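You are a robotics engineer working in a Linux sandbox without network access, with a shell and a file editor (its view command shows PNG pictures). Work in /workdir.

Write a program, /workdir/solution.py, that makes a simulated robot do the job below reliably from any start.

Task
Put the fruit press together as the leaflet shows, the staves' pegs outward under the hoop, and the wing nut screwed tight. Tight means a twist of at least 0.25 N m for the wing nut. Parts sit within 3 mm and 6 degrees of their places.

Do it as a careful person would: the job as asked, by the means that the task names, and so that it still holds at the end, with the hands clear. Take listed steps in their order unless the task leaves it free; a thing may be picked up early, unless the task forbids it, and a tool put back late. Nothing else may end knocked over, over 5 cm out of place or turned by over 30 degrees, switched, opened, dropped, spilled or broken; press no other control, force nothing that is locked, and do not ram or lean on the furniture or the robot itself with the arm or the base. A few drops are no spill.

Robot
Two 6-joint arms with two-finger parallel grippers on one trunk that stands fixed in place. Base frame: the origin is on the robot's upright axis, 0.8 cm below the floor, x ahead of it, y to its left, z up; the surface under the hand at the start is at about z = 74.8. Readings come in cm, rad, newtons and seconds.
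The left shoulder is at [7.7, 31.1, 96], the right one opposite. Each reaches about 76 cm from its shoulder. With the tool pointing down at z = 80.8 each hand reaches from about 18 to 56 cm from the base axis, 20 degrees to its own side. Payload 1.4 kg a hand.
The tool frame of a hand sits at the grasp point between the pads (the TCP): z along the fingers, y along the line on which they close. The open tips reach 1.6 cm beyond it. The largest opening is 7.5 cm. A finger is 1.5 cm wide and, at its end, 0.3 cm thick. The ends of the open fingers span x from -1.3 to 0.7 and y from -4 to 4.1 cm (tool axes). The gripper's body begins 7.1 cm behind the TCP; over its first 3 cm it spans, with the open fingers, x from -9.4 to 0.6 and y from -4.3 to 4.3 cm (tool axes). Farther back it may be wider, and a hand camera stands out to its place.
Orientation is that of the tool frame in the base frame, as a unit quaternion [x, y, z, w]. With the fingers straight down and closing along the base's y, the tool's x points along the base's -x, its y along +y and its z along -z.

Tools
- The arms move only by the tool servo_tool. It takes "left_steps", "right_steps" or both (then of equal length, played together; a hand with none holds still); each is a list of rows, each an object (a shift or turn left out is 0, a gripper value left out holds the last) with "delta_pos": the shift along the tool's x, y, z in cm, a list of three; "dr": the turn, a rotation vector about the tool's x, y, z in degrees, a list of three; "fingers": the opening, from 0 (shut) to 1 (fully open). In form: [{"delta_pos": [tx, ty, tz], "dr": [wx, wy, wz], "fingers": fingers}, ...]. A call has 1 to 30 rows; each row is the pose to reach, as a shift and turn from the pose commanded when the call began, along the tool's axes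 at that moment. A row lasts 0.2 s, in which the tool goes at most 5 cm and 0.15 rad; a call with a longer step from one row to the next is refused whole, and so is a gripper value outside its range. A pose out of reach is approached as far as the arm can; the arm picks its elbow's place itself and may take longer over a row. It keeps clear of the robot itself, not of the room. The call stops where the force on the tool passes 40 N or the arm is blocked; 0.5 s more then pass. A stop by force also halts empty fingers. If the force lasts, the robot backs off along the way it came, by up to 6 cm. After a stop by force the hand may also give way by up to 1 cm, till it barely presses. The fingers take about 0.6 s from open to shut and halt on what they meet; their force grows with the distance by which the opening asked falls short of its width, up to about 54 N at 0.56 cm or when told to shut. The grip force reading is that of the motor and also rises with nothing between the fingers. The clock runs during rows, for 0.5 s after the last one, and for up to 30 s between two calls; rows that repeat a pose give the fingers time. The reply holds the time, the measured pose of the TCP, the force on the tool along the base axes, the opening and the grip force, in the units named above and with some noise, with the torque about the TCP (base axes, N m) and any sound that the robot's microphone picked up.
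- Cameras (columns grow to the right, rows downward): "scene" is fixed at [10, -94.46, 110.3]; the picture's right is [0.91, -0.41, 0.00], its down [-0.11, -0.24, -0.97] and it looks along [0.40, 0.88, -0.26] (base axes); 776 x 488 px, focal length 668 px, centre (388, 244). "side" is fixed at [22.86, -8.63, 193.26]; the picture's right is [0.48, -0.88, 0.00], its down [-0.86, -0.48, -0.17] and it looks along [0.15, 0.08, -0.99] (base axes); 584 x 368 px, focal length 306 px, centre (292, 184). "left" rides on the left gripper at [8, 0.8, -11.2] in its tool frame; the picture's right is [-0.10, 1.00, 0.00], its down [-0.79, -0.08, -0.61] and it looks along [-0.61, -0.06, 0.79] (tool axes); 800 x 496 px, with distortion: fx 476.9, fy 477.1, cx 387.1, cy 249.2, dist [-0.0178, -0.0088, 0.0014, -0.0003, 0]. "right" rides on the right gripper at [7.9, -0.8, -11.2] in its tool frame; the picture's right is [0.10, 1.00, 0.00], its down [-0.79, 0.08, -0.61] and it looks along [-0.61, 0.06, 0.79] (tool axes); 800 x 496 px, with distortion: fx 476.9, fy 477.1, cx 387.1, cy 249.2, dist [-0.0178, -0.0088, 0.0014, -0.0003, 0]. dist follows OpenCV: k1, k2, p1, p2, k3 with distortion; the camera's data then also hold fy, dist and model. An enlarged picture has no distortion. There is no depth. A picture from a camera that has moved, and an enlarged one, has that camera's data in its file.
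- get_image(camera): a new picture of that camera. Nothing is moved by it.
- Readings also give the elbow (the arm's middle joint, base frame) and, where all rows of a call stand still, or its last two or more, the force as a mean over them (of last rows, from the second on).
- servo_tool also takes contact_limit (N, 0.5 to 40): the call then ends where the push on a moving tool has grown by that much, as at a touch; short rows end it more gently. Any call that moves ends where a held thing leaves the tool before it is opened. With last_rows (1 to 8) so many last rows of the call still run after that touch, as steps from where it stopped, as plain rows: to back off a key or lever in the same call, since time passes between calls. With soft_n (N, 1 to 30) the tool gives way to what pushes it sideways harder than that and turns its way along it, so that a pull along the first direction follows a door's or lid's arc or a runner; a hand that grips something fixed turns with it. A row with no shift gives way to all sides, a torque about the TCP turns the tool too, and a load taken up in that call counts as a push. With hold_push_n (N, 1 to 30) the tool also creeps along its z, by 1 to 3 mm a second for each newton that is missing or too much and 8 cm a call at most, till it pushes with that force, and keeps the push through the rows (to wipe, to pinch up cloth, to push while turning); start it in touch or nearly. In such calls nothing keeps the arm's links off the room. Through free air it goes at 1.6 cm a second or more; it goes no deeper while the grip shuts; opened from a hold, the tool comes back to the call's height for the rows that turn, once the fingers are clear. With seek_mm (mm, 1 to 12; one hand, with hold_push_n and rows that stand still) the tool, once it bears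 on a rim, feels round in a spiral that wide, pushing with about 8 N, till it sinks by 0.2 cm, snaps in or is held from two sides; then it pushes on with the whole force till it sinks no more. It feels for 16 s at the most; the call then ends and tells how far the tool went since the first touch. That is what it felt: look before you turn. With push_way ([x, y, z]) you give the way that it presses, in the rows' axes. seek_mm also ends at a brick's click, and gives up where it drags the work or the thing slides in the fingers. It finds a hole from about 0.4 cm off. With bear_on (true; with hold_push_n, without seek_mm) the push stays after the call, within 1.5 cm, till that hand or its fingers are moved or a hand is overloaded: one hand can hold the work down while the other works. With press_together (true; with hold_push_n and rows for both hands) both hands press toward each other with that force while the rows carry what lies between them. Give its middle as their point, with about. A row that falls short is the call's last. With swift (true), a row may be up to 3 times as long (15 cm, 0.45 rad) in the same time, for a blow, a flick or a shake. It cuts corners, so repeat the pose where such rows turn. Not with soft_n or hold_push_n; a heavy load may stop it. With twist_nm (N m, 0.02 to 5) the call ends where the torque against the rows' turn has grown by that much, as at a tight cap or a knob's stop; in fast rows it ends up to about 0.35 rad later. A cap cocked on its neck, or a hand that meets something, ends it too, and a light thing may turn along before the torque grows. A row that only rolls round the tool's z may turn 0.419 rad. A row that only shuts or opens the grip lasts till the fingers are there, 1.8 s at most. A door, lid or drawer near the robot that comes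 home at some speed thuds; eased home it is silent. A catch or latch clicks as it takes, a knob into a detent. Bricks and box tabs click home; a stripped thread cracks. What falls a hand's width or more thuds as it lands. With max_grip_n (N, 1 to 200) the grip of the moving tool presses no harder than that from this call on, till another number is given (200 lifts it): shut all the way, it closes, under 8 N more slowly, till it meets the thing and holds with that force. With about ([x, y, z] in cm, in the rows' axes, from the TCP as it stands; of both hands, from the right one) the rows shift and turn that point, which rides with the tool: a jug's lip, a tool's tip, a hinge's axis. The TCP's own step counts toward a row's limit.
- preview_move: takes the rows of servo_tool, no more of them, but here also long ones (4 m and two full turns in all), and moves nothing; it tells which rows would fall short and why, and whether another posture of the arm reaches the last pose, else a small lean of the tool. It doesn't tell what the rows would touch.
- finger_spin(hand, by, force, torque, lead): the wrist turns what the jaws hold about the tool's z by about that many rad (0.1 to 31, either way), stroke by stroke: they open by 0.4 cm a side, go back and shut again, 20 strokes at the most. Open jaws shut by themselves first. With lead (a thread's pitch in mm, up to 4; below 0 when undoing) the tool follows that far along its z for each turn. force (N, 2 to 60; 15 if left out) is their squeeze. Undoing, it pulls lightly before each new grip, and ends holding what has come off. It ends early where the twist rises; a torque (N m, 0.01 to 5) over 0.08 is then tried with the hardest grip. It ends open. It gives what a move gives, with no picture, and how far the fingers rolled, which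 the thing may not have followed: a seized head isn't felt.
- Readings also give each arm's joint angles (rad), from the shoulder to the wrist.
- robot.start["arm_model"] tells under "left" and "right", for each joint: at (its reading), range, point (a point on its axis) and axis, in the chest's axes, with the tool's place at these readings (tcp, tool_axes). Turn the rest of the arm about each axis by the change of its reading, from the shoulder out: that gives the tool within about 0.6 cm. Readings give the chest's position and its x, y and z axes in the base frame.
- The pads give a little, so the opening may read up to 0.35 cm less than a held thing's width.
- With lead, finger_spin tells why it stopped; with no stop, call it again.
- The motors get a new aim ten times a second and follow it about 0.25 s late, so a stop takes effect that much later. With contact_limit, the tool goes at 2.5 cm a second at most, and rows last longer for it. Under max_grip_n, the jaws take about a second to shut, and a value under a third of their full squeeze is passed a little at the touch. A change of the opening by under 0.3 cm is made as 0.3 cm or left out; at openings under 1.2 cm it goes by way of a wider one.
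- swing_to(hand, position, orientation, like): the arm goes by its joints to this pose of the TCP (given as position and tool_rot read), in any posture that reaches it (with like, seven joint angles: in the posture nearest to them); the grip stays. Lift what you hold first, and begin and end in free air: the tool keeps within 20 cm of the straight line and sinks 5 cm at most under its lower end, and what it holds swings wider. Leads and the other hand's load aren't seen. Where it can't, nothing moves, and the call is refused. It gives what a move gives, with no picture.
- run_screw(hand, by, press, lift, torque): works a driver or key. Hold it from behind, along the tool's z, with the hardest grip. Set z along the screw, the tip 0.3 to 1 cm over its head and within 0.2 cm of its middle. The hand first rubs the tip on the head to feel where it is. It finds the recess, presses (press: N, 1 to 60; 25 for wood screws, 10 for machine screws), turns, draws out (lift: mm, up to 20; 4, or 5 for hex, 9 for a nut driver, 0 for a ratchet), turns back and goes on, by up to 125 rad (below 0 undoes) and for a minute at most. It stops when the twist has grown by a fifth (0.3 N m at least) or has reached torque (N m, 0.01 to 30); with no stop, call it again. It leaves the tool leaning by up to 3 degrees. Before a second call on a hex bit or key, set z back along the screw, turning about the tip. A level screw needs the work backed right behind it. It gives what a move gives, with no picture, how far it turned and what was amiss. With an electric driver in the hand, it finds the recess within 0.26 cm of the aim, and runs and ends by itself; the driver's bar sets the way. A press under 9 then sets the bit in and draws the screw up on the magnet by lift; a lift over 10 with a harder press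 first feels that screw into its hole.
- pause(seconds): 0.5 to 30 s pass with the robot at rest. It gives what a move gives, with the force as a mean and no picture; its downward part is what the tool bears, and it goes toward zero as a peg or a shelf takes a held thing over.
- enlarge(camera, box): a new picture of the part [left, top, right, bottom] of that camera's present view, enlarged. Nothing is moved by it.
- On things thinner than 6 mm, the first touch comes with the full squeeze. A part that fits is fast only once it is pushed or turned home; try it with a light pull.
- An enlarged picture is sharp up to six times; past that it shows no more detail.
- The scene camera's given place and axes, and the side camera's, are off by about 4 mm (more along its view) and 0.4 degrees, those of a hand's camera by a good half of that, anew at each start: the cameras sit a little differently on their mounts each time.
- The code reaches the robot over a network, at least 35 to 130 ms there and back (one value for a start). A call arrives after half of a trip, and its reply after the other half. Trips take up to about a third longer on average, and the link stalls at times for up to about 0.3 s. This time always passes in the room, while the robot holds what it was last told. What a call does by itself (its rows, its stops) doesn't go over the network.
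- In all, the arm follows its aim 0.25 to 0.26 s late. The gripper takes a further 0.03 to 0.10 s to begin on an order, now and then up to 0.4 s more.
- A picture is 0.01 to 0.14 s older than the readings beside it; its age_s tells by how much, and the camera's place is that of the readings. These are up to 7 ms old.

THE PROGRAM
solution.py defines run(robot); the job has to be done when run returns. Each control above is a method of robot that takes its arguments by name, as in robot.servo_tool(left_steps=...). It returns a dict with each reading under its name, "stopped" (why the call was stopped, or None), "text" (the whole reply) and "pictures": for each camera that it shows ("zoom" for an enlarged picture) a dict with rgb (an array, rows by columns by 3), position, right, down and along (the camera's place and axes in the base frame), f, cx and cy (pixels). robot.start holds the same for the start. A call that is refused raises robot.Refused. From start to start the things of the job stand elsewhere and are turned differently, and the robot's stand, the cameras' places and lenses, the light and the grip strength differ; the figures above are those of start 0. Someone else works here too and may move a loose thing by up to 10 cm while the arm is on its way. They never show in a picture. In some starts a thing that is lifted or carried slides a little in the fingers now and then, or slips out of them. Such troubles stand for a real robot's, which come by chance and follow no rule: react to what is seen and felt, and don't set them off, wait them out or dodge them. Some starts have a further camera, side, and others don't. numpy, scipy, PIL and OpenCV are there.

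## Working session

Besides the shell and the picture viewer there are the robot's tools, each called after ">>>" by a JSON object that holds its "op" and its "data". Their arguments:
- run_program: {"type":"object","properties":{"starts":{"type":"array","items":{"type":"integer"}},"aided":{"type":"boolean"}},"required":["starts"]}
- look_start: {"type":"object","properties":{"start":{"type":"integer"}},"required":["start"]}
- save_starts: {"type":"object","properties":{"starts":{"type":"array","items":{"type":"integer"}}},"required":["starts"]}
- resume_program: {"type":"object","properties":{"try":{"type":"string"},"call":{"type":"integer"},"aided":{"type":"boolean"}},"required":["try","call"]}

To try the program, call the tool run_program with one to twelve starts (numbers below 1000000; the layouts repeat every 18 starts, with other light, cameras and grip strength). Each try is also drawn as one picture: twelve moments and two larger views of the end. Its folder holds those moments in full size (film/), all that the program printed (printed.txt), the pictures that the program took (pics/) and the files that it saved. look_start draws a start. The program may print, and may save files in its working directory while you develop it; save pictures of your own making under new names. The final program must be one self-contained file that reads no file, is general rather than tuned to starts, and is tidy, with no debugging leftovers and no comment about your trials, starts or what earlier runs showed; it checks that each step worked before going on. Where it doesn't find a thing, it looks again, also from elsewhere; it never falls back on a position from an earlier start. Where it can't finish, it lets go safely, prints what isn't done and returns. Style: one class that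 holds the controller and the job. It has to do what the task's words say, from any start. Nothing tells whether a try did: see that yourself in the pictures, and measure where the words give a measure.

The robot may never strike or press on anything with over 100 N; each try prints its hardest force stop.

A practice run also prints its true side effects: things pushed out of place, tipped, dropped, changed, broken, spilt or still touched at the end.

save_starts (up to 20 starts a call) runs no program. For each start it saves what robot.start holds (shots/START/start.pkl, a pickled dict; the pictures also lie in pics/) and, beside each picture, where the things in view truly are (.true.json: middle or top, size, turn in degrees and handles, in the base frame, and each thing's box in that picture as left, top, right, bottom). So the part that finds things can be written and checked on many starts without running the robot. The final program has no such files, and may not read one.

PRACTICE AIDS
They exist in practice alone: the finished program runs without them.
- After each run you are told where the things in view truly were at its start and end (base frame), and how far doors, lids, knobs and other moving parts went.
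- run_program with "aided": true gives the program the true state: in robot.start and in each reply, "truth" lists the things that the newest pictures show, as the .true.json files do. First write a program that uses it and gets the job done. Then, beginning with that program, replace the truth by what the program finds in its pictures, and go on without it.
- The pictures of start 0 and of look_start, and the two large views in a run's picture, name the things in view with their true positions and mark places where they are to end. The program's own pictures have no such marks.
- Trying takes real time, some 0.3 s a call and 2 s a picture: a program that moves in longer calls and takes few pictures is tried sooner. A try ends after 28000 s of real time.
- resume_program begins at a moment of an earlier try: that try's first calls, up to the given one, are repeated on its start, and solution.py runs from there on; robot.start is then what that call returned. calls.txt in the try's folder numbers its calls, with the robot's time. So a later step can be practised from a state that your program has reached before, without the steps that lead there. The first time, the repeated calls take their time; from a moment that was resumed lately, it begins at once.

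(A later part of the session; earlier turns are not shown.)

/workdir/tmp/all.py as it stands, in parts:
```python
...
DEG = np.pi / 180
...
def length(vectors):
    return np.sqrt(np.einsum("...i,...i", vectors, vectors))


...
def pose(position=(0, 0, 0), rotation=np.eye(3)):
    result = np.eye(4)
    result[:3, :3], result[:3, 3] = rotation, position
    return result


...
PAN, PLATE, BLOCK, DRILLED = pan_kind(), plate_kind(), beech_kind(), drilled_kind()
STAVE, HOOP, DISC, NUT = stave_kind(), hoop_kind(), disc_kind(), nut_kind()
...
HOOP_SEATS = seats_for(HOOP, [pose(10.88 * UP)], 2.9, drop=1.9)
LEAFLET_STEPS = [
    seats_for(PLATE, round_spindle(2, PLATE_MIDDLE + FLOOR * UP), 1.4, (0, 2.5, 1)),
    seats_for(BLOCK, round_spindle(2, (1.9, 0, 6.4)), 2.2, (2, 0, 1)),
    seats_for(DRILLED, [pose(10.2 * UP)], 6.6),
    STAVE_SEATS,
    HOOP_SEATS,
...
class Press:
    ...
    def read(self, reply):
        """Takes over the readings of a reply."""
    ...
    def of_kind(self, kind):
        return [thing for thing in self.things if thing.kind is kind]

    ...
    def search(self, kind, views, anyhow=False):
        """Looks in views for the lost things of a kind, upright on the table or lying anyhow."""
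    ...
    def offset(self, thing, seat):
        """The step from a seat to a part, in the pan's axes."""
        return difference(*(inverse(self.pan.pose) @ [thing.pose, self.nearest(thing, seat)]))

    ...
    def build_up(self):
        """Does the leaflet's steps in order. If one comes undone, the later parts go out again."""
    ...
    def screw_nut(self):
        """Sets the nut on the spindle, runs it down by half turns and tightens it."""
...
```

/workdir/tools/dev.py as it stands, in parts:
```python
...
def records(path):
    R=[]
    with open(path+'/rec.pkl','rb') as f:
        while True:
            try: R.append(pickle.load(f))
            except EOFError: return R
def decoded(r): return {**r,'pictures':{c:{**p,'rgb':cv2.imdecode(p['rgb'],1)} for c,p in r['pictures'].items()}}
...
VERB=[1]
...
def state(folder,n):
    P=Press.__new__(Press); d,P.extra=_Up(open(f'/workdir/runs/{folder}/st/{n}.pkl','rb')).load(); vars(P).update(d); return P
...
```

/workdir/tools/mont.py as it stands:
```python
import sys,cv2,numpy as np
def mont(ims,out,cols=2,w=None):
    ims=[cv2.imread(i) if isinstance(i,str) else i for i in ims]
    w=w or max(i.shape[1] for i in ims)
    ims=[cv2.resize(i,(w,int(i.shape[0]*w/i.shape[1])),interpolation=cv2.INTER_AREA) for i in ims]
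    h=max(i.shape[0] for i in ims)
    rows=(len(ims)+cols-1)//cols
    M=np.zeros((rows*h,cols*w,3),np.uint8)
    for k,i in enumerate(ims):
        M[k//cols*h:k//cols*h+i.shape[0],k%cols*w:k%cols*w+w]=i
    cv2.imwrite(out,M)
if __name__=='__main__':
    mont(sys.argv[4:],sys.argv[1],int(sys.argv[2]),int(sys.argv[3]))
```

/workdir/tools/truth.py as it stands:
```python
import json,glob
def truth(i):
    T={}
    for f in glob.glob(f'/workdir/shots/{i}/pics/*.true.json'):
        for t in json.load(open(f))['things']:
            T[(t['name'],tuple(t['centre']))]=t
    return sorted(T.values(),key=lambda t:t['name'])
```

```bash
cd /workdir; cat > tmp/a.py <<'EOF'
from dev import *
import re
for f in sorted(glob.glob('runs/059*/log.txt')+glob.glob('runs/058*/log.txt')+glob.glob('runs/054*/log.txt')):
    folder=f.split('/')[1]; txt=open(f).read(); out=[]
    for name in ('before stave','before hoop','before disc','after build_up','end'):
        m=re.search(r'CHECKPOINT %s (\d+)'%name,txt); P=state(folder,m.group(1))
        out.append(round(P.offset(P.of_kind(DRILLED)[0],LEAFLET_STEPS[2][0])[5]/DEG,1))
    print(folder,np.array(out),'hoop',(P.offset(P.of_kind(HOOP)[0],HOOP_SEATS[0])*[1,1,1,57,57,57]).round(2),'tighten steps',txt.count('tighten'))
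EOF
./py tmp/a.py
```

```text
054_start234 [-0.1 -0.2 -0.2 -0.2 -0.2] hoop [-0.12 -0.05  0.05  0.18 -0.34 -0.09] tighten steps 19
054_start235 [ 0.  -0.   0.1 -0.1 -0.2] hoop [-0.02 -0.    0.02  0.21 -0.16  0.2 ] tighten steps 5
054_start236 [0.3 0.3 0.3 0.3 0.3] hoop [-0.05 -0.12  0.07  0.58 -0.18 -1.21] tighten steps 20
054_start237 [0.  0.1 0.1 0.1 0.3] hoop [-0.1  -0.03  0.08  0.12 -0.63  0.03] tighten steps 31
054_start238 [0.3 0.3 0.3 0.3 0.3] hoop [-0.11  0.03  0.02  0.01 -0.22 -0.68] tighten steps 6
054_start239 [-0.   0.1  0.1  0.  -0.3] hoop [-0.07 -0.02  0.03  0.08  0.02  0.26] tighten steps 6
054_start240 [ 0.  -0.  -0.1 -0.1  0.3] hoop [-0.07  0.07  0.02 -0.03 -0.08 -1.13] tighten steps 58
054_start241 [ 0.  -0.3 -0.2 -0.2 -0.3] hoop [-0.09  0.02  0.03  0.14 -0.28 -0.73] tighten steps 5
054_start242 [-0.1  0.2  0.2  0.1  0.3] hoop [-0.06  0.03  0.03  0.04 -0.15  0.37] tighten steps 6
054_start243 [ 0.   0.1  0.2  0.1 -0. ] hoop [ 0.15  0.12  0.07 -0.48  0.4  -0.34] tighten steps 20
054_start244 [0.1 0.3 0.1 0.2 0.2] hoop [ 0.08  0.03  0.05  0.01  0.24 -0.32] tighten steps 19
054_start245 [-0.6 -0.5 -0.5 -0.9 -0.8] hoop [0.08 0.04 0.03 0.08 0.11 0.45] tighten steps 6
058_start246 [-0.2 -0.2 -0.5 -0.4 -0.3] hoop [-0.09  0.01  0.02 -0.07 -0.11 -0.04] tighten steps 5
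058_start247 [0.6 1.  1.  0.7 0.8] hoop [-0.11  0.01  0.02  0.01  0.02 -1.03] tighten steps 4
058_start248 [-0.2  0.   0.  -0.2 -0.3] hoop [-0.07 -0.05  0.03  0.28 -0.38  0.31] tighten steps 36
058_start249 [-0.1 -0.1 -0.1 -0.2 -0.3] hoop [ 0.18  0.08  0.07 -0.28  0.52  1.69] tighten steps 49
058_start250 [0.2 0.4 0.4 0.1 0.3] hoop [-0.04 -0.01  0.03  0.1  -0.16  0.31] tighten steps 6
058_start251 [0.2 0.3 0.3 0.4 0.3] hoop [-0.09 -0.04  0.03  0.08 -0.14  0.29] tighten steps 5
058_start252 [-0.   0.4  0.4  0.3  0.1] hoop [-0.08 -0.07  0.03  0.16 -0.11  0.15] tighten steps 6
058_start253 [-0.1  0.1 -0.1 -0.1 -0.3] hoop [-0.08 -0.09  0.02  0.25 -0.05  0.14] tighten steps 20
059_start254 [ 0.2 -0.2 -0.1 -0.2 -0.2] hoop [-0.12 -0.12  0.03  0.29 -0.14 -0.21] tighten steps 6
059_start255 [-0.2  0.   0.1  0.1  0. ] hoop [-0.05  0.01  0.05  0.06 -0.32 -0.17] tighten steps 18
059_start256 [0.3 0.4 0.3 0.3 0.4] hoop [-0.04 -0.01  0.04  0.15 -0.37 -0.04] tighten steps 5
059_start257 [0.5 0.3 0.4 0.5 0.3] hoop [-0.05 -0.04  0.02  0.01  0.12  1.01] tighten steps 5
059_start258 [-0.2 -0.3 -0.1 -0.2 -0.2] hoop [-0.14 -0.11  0.04  0.3  -0.01 -0.11] tighten steps 64
059_start259 [-0.1 -0.1 -2.4 -3.2 -9.8] hoop [-0.14 -0.1   0.07  0.38 -0.34 -0.12] tighten steps 6
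059_start260 [-0.3 -0.2 -0.2 -0.3 -0.2] hoop [-0.12 -0.02  0.03  0.03 -0.17  0.25] tighten steps 21
059_start261 [ 0.1 -0.   0.1  0.   0.1] hoop [ 0.04  0.    0.02 -0.02 -0.04 -0.89] tighten steps 4
059_start262 [-0.2 -0.1 -0.2 -0.2 -0.3] hoop [-0.13  0.03  0.07 -0.18 -0.7  -0.11] tighten steps 5
059_start263 [ 0.1  0.1 -0.   0.  -0.2] hoop [ 0.08 -0.01  0.04  0.03  0.06  0.33] tighten steps 6
059_start267 [-0.1 -0.2 -0.2 -0.3 -0.2] hoop [-0.14  0.04  0.12  0.42 -0.79  4.58] tighten steps 50
059_start271 [ 0.1 -0.   0.1  0.   0. ] hoop [-0.06 -0.04  0.03  0.12  0.05  0.43] tighten steps 6
```

```bash
cd /workdir; cat >> tools/dev.py <<'EOF'
class Exact:
    """replays a record call by call from a checkpoint"""
    Refused=KeyError
    def __init__(s,path,n): s.R=records(path); s.start=decoded(s.R[0][2]); s.n=n
    def __getattr__(s,name):
        def f(**k):
            s.n+=1; assert s.R[s.n][0]==name,(s.n,name,s.R[s.n][0]); return decoded(s.R[s.n][2])
        return f
def replay(folder,n):
    P=state(folder,n); P.robot=Exact('runs/'+folder,n); return P
EOF
cat > tmp/a.py <<'EOF'
from dev import *
P=replay('059_start259',533); VERB[0]=0
w=P.observe; d=P.of_kind(DRILLED)[0]
s=min(P.of_kind(STAVE),key=lambda s:length(s.pose[:2,3]-(45,-6)))
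def obs(v,*a,**k):
    r=w(v,*a,**k); cam=[n for n,c in P.cameras.items() if c is v.camera][0]
    f=lambda t:(round(float(t.fit.support),2),round(float(t.fit.weight),2)) if t.fit else None
    if P.robot.n<640 or cam=='scene': print(P.robot.n,cam,'drilled',round(P.offset(d,LEAFLET_STEPS[2][0])[5]/DEG,1),f(d),'stave',f(s),s.unseen)
    return r
P.observe=obs
try: P.build_up(); P.screw_nut()
except AssertionError as e: print('diverged',e)
EOF
./py tmp/a.py | cut -c1-130; cat src/h_find.py | sed -n 120,271p | cut -c1-150
```

```text
537 left drilled -0.1 None stave None 0
541 left drilled -0.1 None stave None 0
543 left drilled -0.1 None stave (0.68, 0.14) 0
547 left drilled -0.0 (0.81, 0.13) stave (0.88, 0.13) 0
547 right drilled -0.1 (0.9, 0.18) stave (0.81, 0.17) 0
547 scene drilled -0.1 None stave None 0
558 left drilled -0.1 None stave None 0
558 right drilled -0.1 (0.86, 0.22) stave (0.78, 0.17) 0
558 scene drilled -0.1 None stave None 0
564 left drilled -0.1 (0.82, 0.09) stave None 0
564 right drilled -0.1 (0.85, 0.22) stave (0.93, 0.14) 0
564 scene drilled -0.1 None stave None 0
570 left drilled -0.1 None stave None 0
570 right drilled -0.1 (0.85, 0.22) stave (0.94, 0.14) 0
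570 scene drilled -0.1 None stave None 0
576 left drilled -0.1 None stave None 0
576 right drilled -0.1 (0.88, 0.22) stave (0.94, 0.13) 0
576 scene drilled -0.1 None stave None 0
585 left drilled -0.0 (0.85, 0.3) stave (0.67, 0.23) 0
585 right drilled -0.1 (0.92, 0.22) stave (0.93, 0.14) 0
585 scene drilled -0.1 None stave None 0
591 right drilled -0.1 (0.86, 0.12) stave (0.88, 0.29) 0
591 left drilled -0.1 (0.89, 0.19) stave (0.83, 0.12) 0
591 scene drilled -0.1 (0.94, 0.19) stave (0.84, 0.13) 0
599 right drilled -0.0 (0.87, 0.13) stave (0.27, 0.3) 1
599 left drilled -0.1 (0.91, 0.19) stave (0.23, 0.12) 1
599 scene drilled -0.1 (0.93, 0.19) stave (0.16, 0.13) 1
mended hoop [-0.12 -0.05  0.55] [-0.12 -0.07  0.27  2.17 -0.78 -1.23]
603 right drilled -0.1 (0.87, 0.2) stave (0.24, 0.28) 2
603 left drilled -0.1 (0.89, 0.19) stave (0.23, 0.12) 2
603 scene drilled -0.1 (0.94, 0.18) stave (0.18, 0.13) 2
611 right drilled -0.1 (0.86, 0.19) stave (0.29, 0.3) 3
611 left drilled -0.1 (0.9, 0.19) stave (0.21, 0.12) 3
611 scene drilled -0.1 (0.95, 0.18) stave (0.2, 0.13) 3
mended hoop [-0.12 -0.07  0.27] [-0.06 -0.17  0.19  1.42  0.67 -1.3 ]
LOOK FOR stave [45. -6.  2.] 3
613 right drilled -0.1 (0.84, 0.16) stave (0.2, 0.13) 3
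615 right drilled -0.1 (0.81, 0.22) stave (0.2, 0.13) 3
617 right drilled -0.1 (0.89, 0.34) stave (0.2, 0.13) 3
618 scene drilled -0.1 (0.91, 0.19) stave (0.2, 0.13) 3
619 side drilled -0.1 None stave (0.2, 0.13) 3
619 right drilled -0.1 (0.89, 0.35) stave (0.82, 0.3) 0
619 right drilled -0.1 (0.86, 0.23) stave (0.73, 0.42) 0
619 right drilled -0.1 (0.84, 0.15) stave (0.83, 0.28) 0
619 scene drilled -0.1 (0.93, 0.19) stave (0.88, 0.16) 0
  found [45.2 -6.5  8.1] [0. 0. 1.] [0.81 0.54]
UNDO hoop for stave
621 right drilled -0.1 None stave (0.77, 0.43) 0
626 right drilled -0.1 None stave (0.84, 0.35) 0
628 right drilled -0.1 None stave None 0
634 right drilled -0.1 None stave None 0
636 right drilled -0.1 (0.25, 0.31) stave (0.52, 0.62) 0
636 right drilled -0.1 (0.25, 0.31) stave (0.71, 0.52) 0
  peg 0.04 0.35 -0.16
LOOK FOR stave [43. -2.  2.] 3
638 right drilled -0.1 (0.27, 0.35) stave (0.64, 0.48) 0
643 scene drilled -0.1 (0.45, 0.19) stave (0.67, 0.18) 0
644 scene drilled -0.1 (0.48, 0.17) stave (0.91, 0.12) 0
  found [44.  -5.1 10.5] [ 0.51 -0.03  0.86] [0.84 0.54]
657 scene drilled -0.1 (0.45, 0.18) stave (0.13, 0.19) 2
665 scene drilled -0.1 (0.47, 0.19) stave (0.06, 0.18) 1
674 scene drilled -0.1 (0.47, 0.19) stave (0.1, 0.2) 2
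685 scene drilled -0.1 (0.5, 0.18) stave (0.09, 0.19) 4
LOOK FOR stave [46. -6.  2.] 4
692 scene drilled -0.1 (0.54, 0.19) stave (0.09, 0.19) 4
693 scene drilled -0.2 (0.6, 0.2) stave (0.79, 0.16) 0
  found [45.2 -6.4  8.1] [ 0.   -0.01  1.  ] [0.87 0.73]
705 scene drilled -0.2 (0.46, 0.06) stave (0.91, 0.14) 0
715 scene drilled -0.3 (0.54, 0.19) stave (0.84, 0.13) 0
721 scene drilled -0.4 (0.55, 0.18) stave (0.85, 0.13) 0
727 scene drilled -0.5 (0.55, 0.18) stave (0.85, 0.13) 0
733 scene drilled -0.9 (0.56, 0.19) stave (0.12, 0.13) 0
743 scene drilled -1.3 (0.58, 0.18) stave (0.84, 0.12) 0
749 scene drilled -1.5 (0.57, 0.19) stave (0.87, 0.17) 0
754 scene drilled -1.7 (0.6, 0.18) stave (0.88, 0.17) 0
760 scene drilled -2.4 (0.6, 0.18) stave (0.89, 0.16) 0
mended hoop [-0.45 -0.1   0.07] [-0.13 -0.05  0.1   0.67 -0.4  -0.22]
775 scene drilled -2.7 (0.67, 0.18) stave (0.9, 0.16) 0
786 scene drilled -3.2 (0.7, 0.08) stave (0.87, 0.16) 0
802 scene drilled -3.5 (0.74, 0.08) stave (0.89, 0.16) 0
810 scene drilled -3.7 (0.74, 0.09) stave (0.88, 0.15) 0
823 scene drilled -4.0 (0.8, 0.08) stave (0.89, 0.16) 0
835 scene drilled -4.6 (0.78, 0.09) stave (0.83, 0.14) 0
848 scene drilled -5.0 (0.82, 0.09) stave (0.9, 0.14) 0
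861 scene drilled -5.5 (0.84, 0.09) stave (0.84, 0.14) 0
874 scene drilled -8.0 (0.88, 0.1) stave (0.89, 0.13) 0
887 scene drilled -9.1 (0.9, 0.1) stave (0.88, 0.13) 0
900 scene drilled -9.5 (0.93, 0.1) stave (0.88, 0.12) 0
913 scene drilled -9.6 (0.92, 0.1) stave (0.9, 0.12) 0
926 scene drilled -9.6 (0.91, 0.1) stave (0.89, 0.12) 0
939 scene drilled -9.6 (0.91, 0.1) stave (0.87, 0.12) 0
952 scene drilled -9.6 (0.91, 0.1) stave (0.87, 0.12) 0
967 scene drilled -9.6 (0.89, 0.1) stave (0.9, 0.11) 0
982 scene drilled -9.6 (0.9, 0.1) stave (0.91, 0.11) 0
STOPPED stopped in row 10 (right hand): the torque grew by the amount asked; the commanded pose is now the measured one [] [ 0.63 
1001 scene drilled -9.8 (0.95, 0.1) stave (0.93, 0.16) 0
nut [-0.02  0.01 14.69  0.11  0.08 67.5 ] True
        if guess and guess.support > FOUND:
            if pan.lost:
                place = pose(guess.pose[:3, 3] * (1, 1, 0))
                self.attach(pan, None, place, [3, 3, 0.01, 0.001, 0.001, 0])
                pan.lost = False
            self.take_over(view, guess.pose)
            self.observe(view)
        return not pan.lost

    def take_over(self, view, frame):
        """Learns that a view shows the pan at frame: the camera is off, or the pan has moved."""
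        pan, rough = self.pan, np.diag([4.0] * 3 + [0] * 3)
        step = np.r_[frame[:3, 3] - pan.pose[:3, 3], 0, 0, 0]
        doubt, _ = self.against(pan, view.camera)
        if step @ np.linalg.solve(np.eye(6) + rough @ doubt, rough @ step) > 12:
            self.loosen(pan, [5, 5, 0, 0, 0, 0])
        pan.local = pan.local @ turn((heading((inverse(pan.pose) @ frame)[:, 0]) + np.pi / 8)
                                     % (np.pi / 4) - np.pi / 8)
        self.loosen(pan, [0, 0, 0, 0, 0, 0.15])
        doubt, ties = self.against(pan, view.camera)
        self.learn(SimpleNamespace(information=rough, pull=rough @ step, doubt=doubt, ties=ties))

    def pan_moved(self):
        """Follows the pan with the cameras in the room. Tells whether it has been moved."""
        place = self.pan.pose
        for view in self.from_outside([place[:3, 3]]):
            self.find_pan(view)
        return apart(self.pan.pose, place)[0] > 1.5

    def circle_round(self, arm, point, count):
        """Views of a point from several postures, one after the other."""
        self.park(self.other(arm))
        earlier = []
        for _ in range(count):
            yield self.look(arm, point, earlier)
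            earlier.append(arm.joints)

    def sweep(self, arm, earlier=()):
        """Views of an arm's half of the table, each of what the views before it show least."""
        self.park(self.other(arm))
        spots = SPOTS + 4 * UP
        ahead, aside, _ = np.moveaxis(spots - self.middle, -1, 0)
        wanted = (np.abs(ahead + 2) < 24) & (np.abs(arm.side * aside + 30) < 30)
        wanted = 4.0 * wanted * (spots[..., 0] > 16)
        for _ in range(12):
            self.prepare(earlier)
            wanted = np.maximum(wanted - sum(in_sight(view, spots)[1] for view in earlier), 0)
            lack = ndimage.gaussian_filter(wanted ** 2, 6 / CELL, mode="constant")
            if lack.max() < 0.5:
                break
            spot = spots.reshape(-1, 3)[lack.argmax()]
            wanted -= 0.5 * (length(spots - spot) < 8)
            earlier = [self.look(arm, spot + self.chance.uniform(-2, 2, 3), [arm.joints])]
            self.note("  sweep", arm.name, spot[:2].round(), lack.max().round(1), level=2)  # DEV
            yield from earlier

    def from_outside(self, points):
        """Views of points by the cameras that stand in the room."""
        for name in sorted(self.cameras.keys() - {arm.name for arm in self.arms}):
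            yield from filter(None, (self.close_up(name, point, 32) for point in points))

    def observed(self, views):
        result = []
        for view in views:
            self.observe(view)
            result.append(view)
        return result

    def review(self, views):
        """Goes over views again, for the sake of the things that were found in them."""
        now = self.reply
        for view in views:
            self.read(view.reply)
            self.observe(view)
        self.read(now)

    def overview(self):
        for arm in self.arms:
            self.park(arm)
        return self.observed(self.from_outside([self.middle + (0, y, 4) for y in (0, -32, 32)]))

    def survey(self):
        """Learns the arms' errors on the pan, then finds all other things."""
        pan, start = self.pan, self.robot.start["pictures"]
        for arm in self.arms:
            self.find_fingers(arm, self.view_of(arm.name, start[arm.name]))
        first = (self.view_of(name, start[name]) for name in ("scene", "side") if name in start)
        if not any(map(self.find_pan, itertools.chain(first, *map(self.sweep, self.arms)))):
            raise Stuck("the pan can't be found")
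        self.middle, views = pan.pose[:3, 3], []
        self.space = self.middle + FIRST_SPACE
        for arm in self.arms[::-1]:
            for view in self.circle_round(arm, apply(pan.pose, UP * 4), 5):
                if self.pan_moved():
                    views.clear()
                self.find_fingers(arm, view)
                self.find_pan(view)
                if not views:
                    self.check_spout([view])
                views.append(view)
        for arm in self.arms:
            views += self.observed(self.sweep(arm, views))
        views += self.overview()
        self.check_spout(views)
        self.review(views)
        self.prepare(views)
        self.table = table_top(views)
        self.keep("survey", views)  # DEV
        for kind in (RACK, LEAFLET, STAVE, DRILLED, BLOCK, PLATE, HOOP, DISC, NUT, RACK):
            self.search(kind, views)
        self.review(views)
        for stave in self.of_kind(STAVE):
            self.check_peg(stave, views)
        edges = SPOTS[0, self.table[cell_of(self.middle)[0]] > -1, 1]
        self.space[0, 1:] = min(self.space[0, 1], *edges), -0.4
        self.space[1, 1] = max(self.space[1, 1], *edges)

    def find_lost(self):
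        """Finds the parts that aren't where they were thought. Tells whether there were any."""
        parts = [thing for thing in self.things if len(thing.kind.grips.gaps)]
        for part in parts:
            steady = part.parent is None or part.parent is self.pan and not self.pan.unseen
            part.lost |= steady and (part.unseen > 1 + bool(part.parent) or self.doubled(part))
        lost = [part for part in parts if part.lost]
        for part in lost:
            if part.lost:
                self.find_again(part)
        return bool(lost)

    def find_again(self, thing):
        """Looks for a lost part around its last place, then from elsewhere and all over."""
        kind, arm = thing.kind, self.nearer_arm(thing.pose)
        point, views = thing.pose[:3, 3] * (1, 1, 0.3), []
        self.note("LOOK FOR", kind.name, point.round(), thing.unseen, level=0)  # DEV
        tours = [self.circle_round(arm, point, 3), self.circle_round(self.other(arm), point, 2)]
        for tour in tours * bool(point.any()) + [self.sweep(arm), self.sweep(self.other(arm))]:
            views += self.observed(tour) + self.observed(self.from_outside([point]))
            self.keep("look", views)  # DEV
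            sought = [part for part in self.of_kind(kind) if part.lost]
            self.search(kind, views, anyhow=kind is not PAN)
            for part in sought:
                if not part.lost:
                    self.review(best_views(part, views, 4))
                    if kind is STAVE:
                        self.check_peg(part, views)
                    elif kind is PAN:
                        self.check_spout(views)
            if not thing.lost:
                self.note("  found", thing.pose[:3, 3].round(1), thing.pose[2, :3].round(2), np.round(thing.support, 2), level=0)  # DEV
                return
        raise Stuck(f"a {kind.name} can't be found")
```

```bash
cd /workdir; awk '/CHECKPOINT before hoop/,/CHECKPOINT before disc/' runs/059_start267/log.txt | grep -E "try|down|centre|LEFT|mended|poked|plan" | cut -c1-170
```

```text
[887|555|281] plan hoop 17.5 [('l', [60.0, 28.0], 10, 1.4), ('l', [55.0, 13.0], 10, 1.4), ('r', [55.0, 13.0], 40, 1.4), ('r', [39.0, -4.0], 40, 1.4)]
[913|570|285] plan hoop 16.3 [('l', [55.0, 13.0], 1, 1.4), ('l', [55.0, 13.0], 0, 1.4), ('r', [55.0, 13.0], 40, 1.4), ('r', [39.0, -4.0], 40, 1.4)]
[932|584|289] plan hoop 10.4 [('r', [55.0, 13.0], 40, 1.4), ('r', [39.0, -4.0], 40, 1.4)]
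[964|603|295]   try 0 aim [0. 0.] hover [0.06 0.04 3.29] -> [-0.09  0.04  2.28  0.01 -0.18 -0.1 ] [-4.7, -2.4, 5.9]
[966|604|295]   down 0 [-0.49 -0.3   0.13  0.09  0.64  0.59] [0.3, -0.9, 4.3]
[966|607|298]   centre [-0.52 -0.19  0.27  0.22  0.86  0.44] [0.3, -0.9, 4.3]
[972|613|301]   centre [-0.06 -0.19  0.51  0.42  1.34  0.71] [-2.1, -1.6, 1.0]
[977|619|304]   centre [-0.01 -0.02  0.52  0.31  1.43  0.75] [-1.1, 1.2, -6.8]
[982|625|307]   LEFT hoop [-0.57 -0.11  0.11  1.04 -2.46  1.25]
[990|633|311]   centre [-0.55 -0.09  0.12  1.11 -2.53  1.58] [3.3, 3.9, 0.1]
[995|639|314]   centre [-0.32 -0.1   0.61  1.1  -1.5   1.61] [2.5, 1.5, -1.3]
[1000|645|317]   centre [-0.22 -0.11  0.9   1.07 -0.84  1.76] [-0.8, 2.2, 0.7]
[1005|651|320]   centre [ 0.   -0.06  0.92  1.07 -0.67  1.85] [0.3, 1.8, -0.9]
[1010|657|326] mended hoop [-0.57 -0.11  0.11] [-0.7  -0.01  0.43 -0.3  -5.68  3.27]
[1019|664|330]   centre [-0.69  0.05  0.42 -0.5  -5.67  2.92] [-1.6, -3.0, 1.4]
[1024|670|333]   centre [-0.49  0.05  0.57 -0.35 -4.31  2.91] [-7.0, -6.2, -3.3]
[1030|676|336]   centre [-0.33  0.04  0.65 -0.26 -3.27  2.91] [4.7, 3.9, 2.7]
[1035|682|339]   centre [-0.25  0.02  0.76 -0.16 -2.72  2.77] [0.6, 0.1, -0.6]
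[1045|691|342] mended hoop [-0.7  -0.01  0.43] [-0.7  -0.16  0.36  1.04 -5.95  3.14]
[1056|700|346]   centre [-0.72 -0.19  0.36  1.24 -5.87  3.23] [0.6, 0.7, 0.0]
[1062|706|349]   centre [-0.48 -0.12  0.9   1.07 -4.37  3.21] [2.3, 3.8, -4.1]
[1066|712|352]   centre [-0.08 -0.05  1.04  1.11 -3.97  3.3 ] [3.9, 4.7, -1.7]
[1071|718|355] mended hoop [-0.7  -0.16  0.36] [-0.09 -0.53  0.64  4.33 -3.21  3.89]
[1079|726|359]   centre [-0.07 -0.57  0.64  4.79 -2.94  3.7 ] [0.3, 0.2, -0.2]
[1084|732|362]   centre [ 0.05 -0.14  0.64  4.28 -2.98  4.1 ] [-2.9, -1.0, 0.3]
[1089|738|365]   centre [ 0.02 -0.07  0.61  4.15 -2.97  4.24] [-1.9, 0.1, 1.4]
[1094|744|368] mended hoop [-0.09 -0.53  0.64] [-0.19  0.08  0.53  1.78 -4.21  5.55]
[1105|750|371]   poked [-0.03 -0.16 -0.13] [0.2, -0.7, 2.5]
[1108|751|371]   poked [-0.37 -0.32 -0.7 ] [-0.8, -0.7, 5.2]
[1114|752|371]   poked [-0.36 -0.41 -0.08] [0.0, 0.8, -2.1]
[1115|756|374] mended hoop [-0.19  0.08  0.53] [-0.14  0.07  0.14  0.52 -0.94  4.78]
```

```bash
cd /workdir && ls && wc -l src/* && cat src/k_job.py
```

```text
build
exp
lg
old
pics
py
res
runs
shots
solution.py
src
start0
tmp
tools
virt_all
virt_rand
   116 src/a_head.py
    95 src/b_mesh.py
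   168 src/c_parts.py
   372 src/d_vision.py
   342 src/e_arm.py
   224 src/f_state.py
   213 src/g_motion.py
   271 src/h_find.py
   110 src/i_plan.py
   343 src/j_hands.py
   347 src/k_job.py
     3 src/z_run.py
  2604 total

    # ------------------------------------------------------------ the steps

    def sits(self, thing, seat, lenience=1):
        """Tells whether a part is in a seat; one just put there is judged strictly."""
        step = self.offset(thing, seat) / thing.leeway / lenience
        return not thing.lost and length(step[:3]) < 0.3 and length(step[3:]) < 6 * DEG

    def unseated(self, seats, lenience=1):
        return [part for part in self.of_kind(seats[0].kind)
                if not any(self.sits(part, seat, lenience) for seat in seats)]

    def in_pan(self, thing):
        return length((thing.pose - self.pan.pose)[:2, 3]) < 10 and thing.pose[2, 3] > FLOOR

    def site_of(self, seat, pan):
        lowest = seat.local[2, 3] - seat.kind.rests[0][2, 3]
        height = seat.depth if any(seat.entry) else SPINDLE_TOP - lowest + 0.4
        site = over(pan @ seat.local, seat.entry, height + 1.2)
        if seat.kind is NUT:
            site[0] = site[0] @ turn(-FIRST_STROKE)
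        return site

    def deliver(self, parts, goals):
        """Does the next carry of one of some parts. Gives it, if the part now hangs over a goal."""
        if self.find_lost():
            return None
        carry = self.best_carry(parts, goals)
        if not carry:
            self.free_up(parts[self.chance.integers(len(parts))], goals)
        elif self.fetch(carry):
            if carry.goal is not None:
                return carry
            self.put_down(carry)
        return None

    def clear_away(self, thing, frames):
        """Does the next carry that gets a part well away from some places."""
        zones = [SimpleNamespace(pose=frame, kind=altered(PAN, blocks=[column(15, both(20))]))
                 for frame in frames]
        carry = self.deliver([thing], self.free_sites(thing, zones) or self.free_sites(thing))
        if carry:
            self.put_down(carry)

    def stand_up(self, thing):
        """Sets a fallen part down aslant, so that it tips upright. Tells whether a hand can."""
        if upright(thing) or not thing.kind.leanings:
            return False
        carry = self.best_carry([thing], self.free_sites(thing, rests=thing.kind.leanings))
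        if carry and self.fetch(carry):
            self.put_down(carry)
            thing.lost = True
        return bool(carry)

    def free_up(self, thing, goals):
        """For a part that can't be taken as it stands: clears a neighbour away, or moves it."""
        if thing.kind is PLATE and self.hemmed_in(self.pan.pose):
            self.draw_pan_near()
            return
        if self.stand_up(thing):
            return
        for other in self.known():
            near = apart(other.pose, np.array([thing.pose, self.pan.pose]))[0].min() < 25
            if near and other is not thing and other.kind.mass and other.parent is None:
                other.lost = True
                helps = self.best_carry([thing], goals)
                other.lost = False
                if helps and self.best_carry([other], self.free_sites(other)):
                    self.clear_away(other, [thing.pose, self.pan.pose])
                    return
        far = length(thing.pose[:3, 3] - self.foot(self.nearer_arm(thing.pose))) > 46
        if not (far and self.tow(thing)):
            self.nudge(thing)

    def mend_hoop(self):
        """Rights a hoop that is on the staves, but off centre or above the pegs. Tells if so."""
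        hoop, seat = self.of_kind(HOOP)[0], HOOP_SEATS[0]
        *aside, height = self.offset(hoop, seat)[:3]
        if length(aside) > 1.2 or not -0.5 < height < 2.1 or hoop.mended > 8:
            return False
        if self.unseated(STAVE_SEATS, 3):
            return False
        if length(aside) > 0.17 + 0.01 * hoop.mended:
            carry = self.plan(hoop, [over(self.nearest(hoop, seat))], [])
            if np.isfinite(carry.cost) and self.take(carry):
                self.centre(carry.arm, seat)
                self.release(carry, self.pan)
        elif height > 0.1 + 0.02 * hoop.mended or not self.sits(hoop, seat):
            self.press_down(hoop)
        else:
            return False
        self.note("mended hoop", np.round([*aside, height], 2), (self.offset(hoop, seat) * [1, 1, 1, 57, 57, 57]).round(2), level=0)  # DEV
        hoop.mended += 1
        return True

    def press_down(self, hoop):
        """Presses on the hoop's higher lug with a fingertip."""
        push = pressing(hoop)
        for arm in sorted(self.arms, key=lambda arm: length(push.tips[0] - self.foot(arm))):
            path = self.finger_path(arm, hoop, push)
            if path is not None and self.poke(arm, hoop, push, path):
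                self.set_gap(arm, FULL_GAP)
                hoop.lost = not self.watch(arm, hoop, DROP, helpers=True)
                return

    def install(self, seats):
        """Does the next carry that gets the parts of a kind into their seats."""
        parts, loose = self.of_kind(seats[0].kind), self.unseated(seats)
        free = [seat for seat in seats if not any(self.sits(part, seat) for part in parts)]
        carry = self.deliver([*filter(self.in_pan, loose)] or loose,
                             [self.site_of(seat, self.pan.pose) for seat in free])
        if carry and self.insert(carry, free[carry.goal]):
            self.release(carry, self.pan)
            carry.thing.mended = 0
            self.note("  LEFT", carry.thing.kind.name, (self.offset(carry.thing, free[carry.goal]) * [1, 1, 1, 57, 57, 57]).round(2))  # DEV

    def build_up(self):
        """Does the leaflet's steps in order. If one comes undone, the later parts go out again."""
        tries = np.zeros(len(LEAFLET_STEPS))
        while True:
            self.find_lost()
            if self.mend_hoop():
                continue
            step = next((k for k, seats in enumerate(LEAFLET_STEPS) if self.unseated(seats)), None)
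            if step is None:
                return
            kinds = [seats[0].kind for seats in LEAFLET_STEPS[step:]]
            if not tries[step]: self.keep("before " + kinds[0].name)  # DEV
            tries[step] += 1
            if tries[step] > 15 + 5 * len(self.of_kind(kinds[0])):
                raise Stuck(f"a {kinds[0].name} won't go into its place")
            later = [part for kind in kinds[1:] for part in self.of_kind(kind) if self.in_pan(part)]
            if later:
                self.note("UNDO", later[-1].kind.name, "for", kinds[0].name, level=0)  # DEV
                self.clear_away(later[-1], [self.pan.pose])
            else:
                self.install(LEAFLET_STEPS[step])

    # ------------------------------------------------------------ the pan

    def seat_costs(self, seat, pans, earlier):
        """For some poses of the pan, how awkward it is to fill a seat after the earlier ones."""
        kind, grips, site = seat.kind, seat.kind.grips, self.site_of(seat, np.eye(4))
        near = pose(self.foot(self.arms[0]) + 27 * X)
        obstacles = [altered(other, pose=near @ other.local) for other in earlier]
        obstacles.append(altered(self.pan, pose=near))
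        homes, best = [self.nearer_arm(part.pose) for part in self.of_kind(kind)], 25
        for twin in kind.twins:
            steep = ((site[-1] @ twin @ grips.tools)[:, 2, 2] < -0.8) & (grips.costs < 1)
            crowd = self.crowding(self.arms[0], seat, near @ site @ twin, steep, obstacles)
            usable = altered(grips, costs=np.where(steep, crowd, np.inf))
            for arm in self.arms:
                detour = CARRY_COST * np.mean([home is not arm for home in homes])
                costs = self.reach_costs(arm, pans[:, None] @ site @ twin, usable)
                best = np.minimum(best, costs.min(1) + detour)
        return best

    def hemmed_in(self, pan):
        """Tells whether the spindle and the trunk keep both hands from a half plate's seat."""
        def has_way(arm, seat):
            site, obstacles = self.site_of(seat, pan), [altered(self.pan, pose=pan), self.trunk]
            handy = self.reach_costs(arm, site[None], PLATE.grips)[0] < 5
            return np.isfinite(self.crowding(arm, seat, site, handy, obstacles)[handy]).any()

        return not all(any(has_way(arm, seat) for arm in self.arms) for seat in LEAFLET_STEPS[0])

    def best_shift(self):
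        """By how much the pan should slide so that the arms reach all its seats well."""
        steps = np.arange(-16, 17, 2)
        shifts = np.array([(x, y, 0) for x in steps[steps < 5] for y in steps], float)
        on_table = self.table[cell_of(self.pan.pose[:3, 3] + shifts)[:2]] > 11
        shifts = shifts[on_table | ~shifts.any(1)]
        pans = np.array([pose(shift + 0.5 * X) @ self.pan.pose for shift in shifts])
        costs, earlier = 6 * shifts.any(1) + 0.5 * length(shifts), []
        hands = [raised(seat.local, HOVER) @ FLIPS[0] @ pose(-PAD) for seat in NUT_SEATS]
        hands = pans[:, None] @ hands
        turns = [(slack(arm.chain, self.postures(arm, hands)) > 0.05).sum(1) for arm in self.arms]
        costs += 10 * np.maximum(7 - np.max(turns, 0), 0)
        for seats in LEAFLET_STEPS[:-1]:
            costs += sum(self.seat_costs(seat, pans, earlier) for seat in seats)
            earlier = earlier + seats
        for k, shift in enumerate(shifts):
            if shift.any():
                costs[k] += sum(CARRY_COST if thing.kind.mass else np.inf
                                for thing in self.in_the_way(self.pan, sliding(shift)))
        for k in np.argsort(costs)[:25]:
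            costs[k] += 25 * any(self.hemmed_in(pose(shifts[k] - nearer * X) @ self.pan.pose)
                                 for nearer in (0, 0.4 + shifts[k].any()))
        self.note("pan", self.pan.pose[:2, 3].round(), "shift", shifts[costs.argmin()], costs.min().round(), costs[~shifts.any(1)].round(), level=0)  # DEV
        return shifts[costs.argmin()]

    def drag(self, carry, place):
        """Slides the pan, held by its spindle, to a place; the hand bears some of its weight."""
        arm, pan, pull = carry.arm, self.pan, 9
        first = arm.pose
        goal = first[:3, 3] + (place - pan.pose[:3, 3]) * (1, 1, 0)
        for _ in range(20):
            way = (goal - arm.pose[:3, 3]) * (1, 1, 0)
            if length(way) < 0.8:
                break
            aim = goal - unit(way) * max(length(way) - 2, 0)
            arm.force = pull * unit(way) + 7 * UP
            if not self.follow(arm, self.line(arm, pose(aim, first[:3, :3])), pace=0.4, free=False):
                break
            self.note("  drag", round(pull, 1), (arm.pose[:3, 3] - aim).round(1), round(apart(arm.pose, first)[1] / DEG), self.reply[arm.name + "_contact_force"], arm.gap)  # DEV
            pull = np.clip(pull + 1.5 * (aim - arm.pose[:3, 3]) @ unit(way), 0, 28)
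        arm.force = np.zeros(3)
        self.relax(arm)
        self.attach(pan, None, pose(pan.pose[:3, 3] * (1, 1, 0)) @ turn(heading(pan.pose[:, 0])),
                    [0.6, 0.6, 0.03, 0.002, 0.002, 0.1])
        arm.load = None
        self.set_gap(arm, 4)
        self.follow(arm, self.line(arm, raised(arm.pose, HOVER)), pace=0.4)
        views = []
        for view in self.circle_round(arm, apply(pan.pose, UP * 4), 3):
            self.find_pan(view)
            views.append(view)
        self.check_spout(views)
        self.review(views)

    def draw_pan_near(self):
        """Where the pan is too far off for the work, clears a way and draws it nearer."""
        pan, shift = self.pan, None
        for _ in range(25):
            if self.find_lost() or shift is None:
                shift = self.best_shift()
            if not shift.any():
                return
            way = np.array([pose(part * shift) @ pan.pose for part in (1 / 3, 2 / 3, 1)])
            blocking = [thing for thing in self.in_the_way(pan, sliding(shift)) if thing.kind.mass]
            carry = self.plan(pan, [way], [])
            if not blocking and np.isinf(carry.cost):
                blocking = sorted(self.things[3:], key=lambda thing: apart(thing.pose, way[-1])[0])
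            if blocking:
                self.clear_away(blocking[0], way)
            elif self.take(carry):
                self.note("drag", carry.text, level=0)  # DEV
                self.drag(carry, pan.pose[:3, 3] + shift + 0.5 * unit(shift))
                shift = None
        raise Stuck("the pan can't be drawn within reach")

    # ------------------------------------------------------------ the wing nut

    def on_spindle(self, nut, angles=(0,), rise=0.0):
        """The nut's poses set straight on the spindle, screwed on by angles and then raised."""
        local = inverse(self.pan.pose) @ nut.pose
        return np.array([self.pan.pose @ turn(heading(local[:, 0]) - angle)
                         @ pose(UP * (local[2, 3] - PITCH * angle / (2 * np.pi) + rise))
                         for angle in angles])

    def stroke(self, arm, angle, pace):
        """Screws the held nut on, with a light push. Tells whether it ran freely."""
        frames = self.on_spindle(arm.load, np.linspace(0, angle, 14)[1:], -0.2)
        done = self.bring(arm, frames, pace=pace, free=False, twist_nm=0.38)
        self.note("  stroke", round(angle, 2), (difference(inverse(self.pan.pose) @ arm.load.pose, np.eye(4)) * [1, 1, 1, 57, 57, 57]).round(2), "J6 %.2f" % arm.joints[5], self.reply[arm.name + "_contact_force"], self.reply[arm.name + "_moment"], arm.gap)  # DEV
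        return done and self.reply[arm.name + "_moment"][2] < 0.3

    def next_stroke(self, nut):
        """The grip from above with which the nut can be turned farthest."""
        angles, options = np.linspace(0, 3.5, 36), []
        from_above = np.flatnonzero(NUT.grips.tools[:, 2, 2] < -0.99)
        for arm, k in itertools.product(self.arms, from_above):
            grip = NUT.grips.tools[k]
            tools = np.array([self.on_spindle(nut, angles, rise) for rise in (0, HOVER)]) @ grip
            free = slack(arm.chain, self.postures(arm, tools)).min(0) > 0.04
            angle = min(angles[1] * np.cumprod(free).sum() - 0.3, np.pi)
            options.append(SimpleNamespace(
                arm=arm, thing=nut, twin=np.eye(4), grip=grip, gap=NUT.grips.gaps[k], angle=angle,
                cost=3 * NUT.grips.costs[k] + 0.02 * apart(arm.pose, nut.pose)[0] - angle))
        return min(options, key=lambda option: option.cost)

    def tighten(self, arm):
        """Twists the held nut on in small steps. Tells whether it has taken the full twist."""
        axis, first = pose(arm.load.local[:3, 3]), arm.pose
        for _ in range(25):
            tool = forward(arm.chain, arm.command) @ axis @ turn(0.02) @ inverse(axis)
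            command = backward(arm.chain, tool)
            at_end = apart(arm.pose, first)[1] > 0.2 or slack(arm.chain, command[None]) < 0.01
            if at_end or not self.play(arm, np.tile(command, (3, 1))):
                break
            self.note("  tighten", arm.joints[5].round(3), (arm.command - arm.joints)[5].round(3), self.reply[arm.name + "_contact_force"], self.reply[arm.name + "_moment"], arm.gap)  # DEV
            if self.reply[arm.name + "_moment"][2] > NUT_TWIST:
                return True
        return False

    def screw_nut(self):
        """Sets the nut on the spindle, runs it down by half turns and tightens it."""
        nut, pan, twists, tight = self.of_kind(NUT)[0], self.pan, 0, False
        for _ in range(60):
            self.find_lost()
            x, y, height = (inverse(pan.pose) @ nut.pose)[:3, 3]
            self.note("nut", (difference(inverse(pan.pose) @ nut.pose, np.eye(4)) * [1, 1, 1, 57, 57, 57]).round(2), tight, level=int(not tight))  # DEV
            if tight and np.hypot(x, y) < 0.5 and height < NUT_HOME + 0.2:
                return
            twists, tight = twists + tight, False
            if twists > 3:
                break
            if np.hypot(x, y) > 0.5 or height > NUT_SEATS[0].local[2, 3] + 0.4:
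                carry = self.deliver([nut], [self.site_of(seat, pan.pose) for seat in NUT_SEATS])
                if not carry or not self.insert(carry, NUT_SEATS[carry.goal]):
                    continue
                self.stroke(carry.arm, FIRST_STROKE, 0.5)
            else:
                carry = self.next_stroke(nut)
                if not self.take(carry):
                    nut.lost = False
                    continue
                if not self.stroke(carry.arm, carry.angle, 1 if height > NUT_HOME + 0.2 else 0.35):
                    tight = self.tighten(carry.arm)
            self.loosen(pan, SHIFT / 5)
            self.release(carry, pan)
        raise Stuck("the wing nut isn't screwed home")

    # ------------------------------------------------------------ the whole job

    def let_go(self):
        """Puts down what the hands hold and takes them out of the way."""
        for arm in sorted(self.arms, key=lambda arm: not arm.load):
            try:
                if arm.load:
                    self.put_aside(arm)
                self.park(arm)
            except (Stuck, self.robot.Refused) as trouble:
                print(f"The {arm.name} hand isn't clear: {trouble}")

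    def work(self):
        """Does the job. Where it gets stuck, it looks afresh for the parts and goes on."""
        stages = [self.survey, self.draw_pan_near, self.build_up, self.screw_nut]
        for _ in range(3):
            try:
                while stages:
                    stages[0]()
                    self.keep("after " + stages[0].__name__)  # DEV
                    del stages[0]
            except (Stuck, self.robot.Refused) as trouble:
                self.keep("stuck")  # DEV
                print(f"Held up: {trouble}.")
            self.let_go()
            undone = [parts for parts in map(self.unseated, LEAFLET_STEPS) if parts]
            if not stages or any(arm.load for arm in self.arms):
                break
            for part in (undone + [self.of_kind(NUT)])[0]:
                part.lost = True
        names = [parts[0].kind.name for parts in undone] + [NUT.name] * bool(stages)
        print(f"Not done: {', '.join(names)}." if names else "The press is put together and tight.")
        self.keep("end")  # DEV
```

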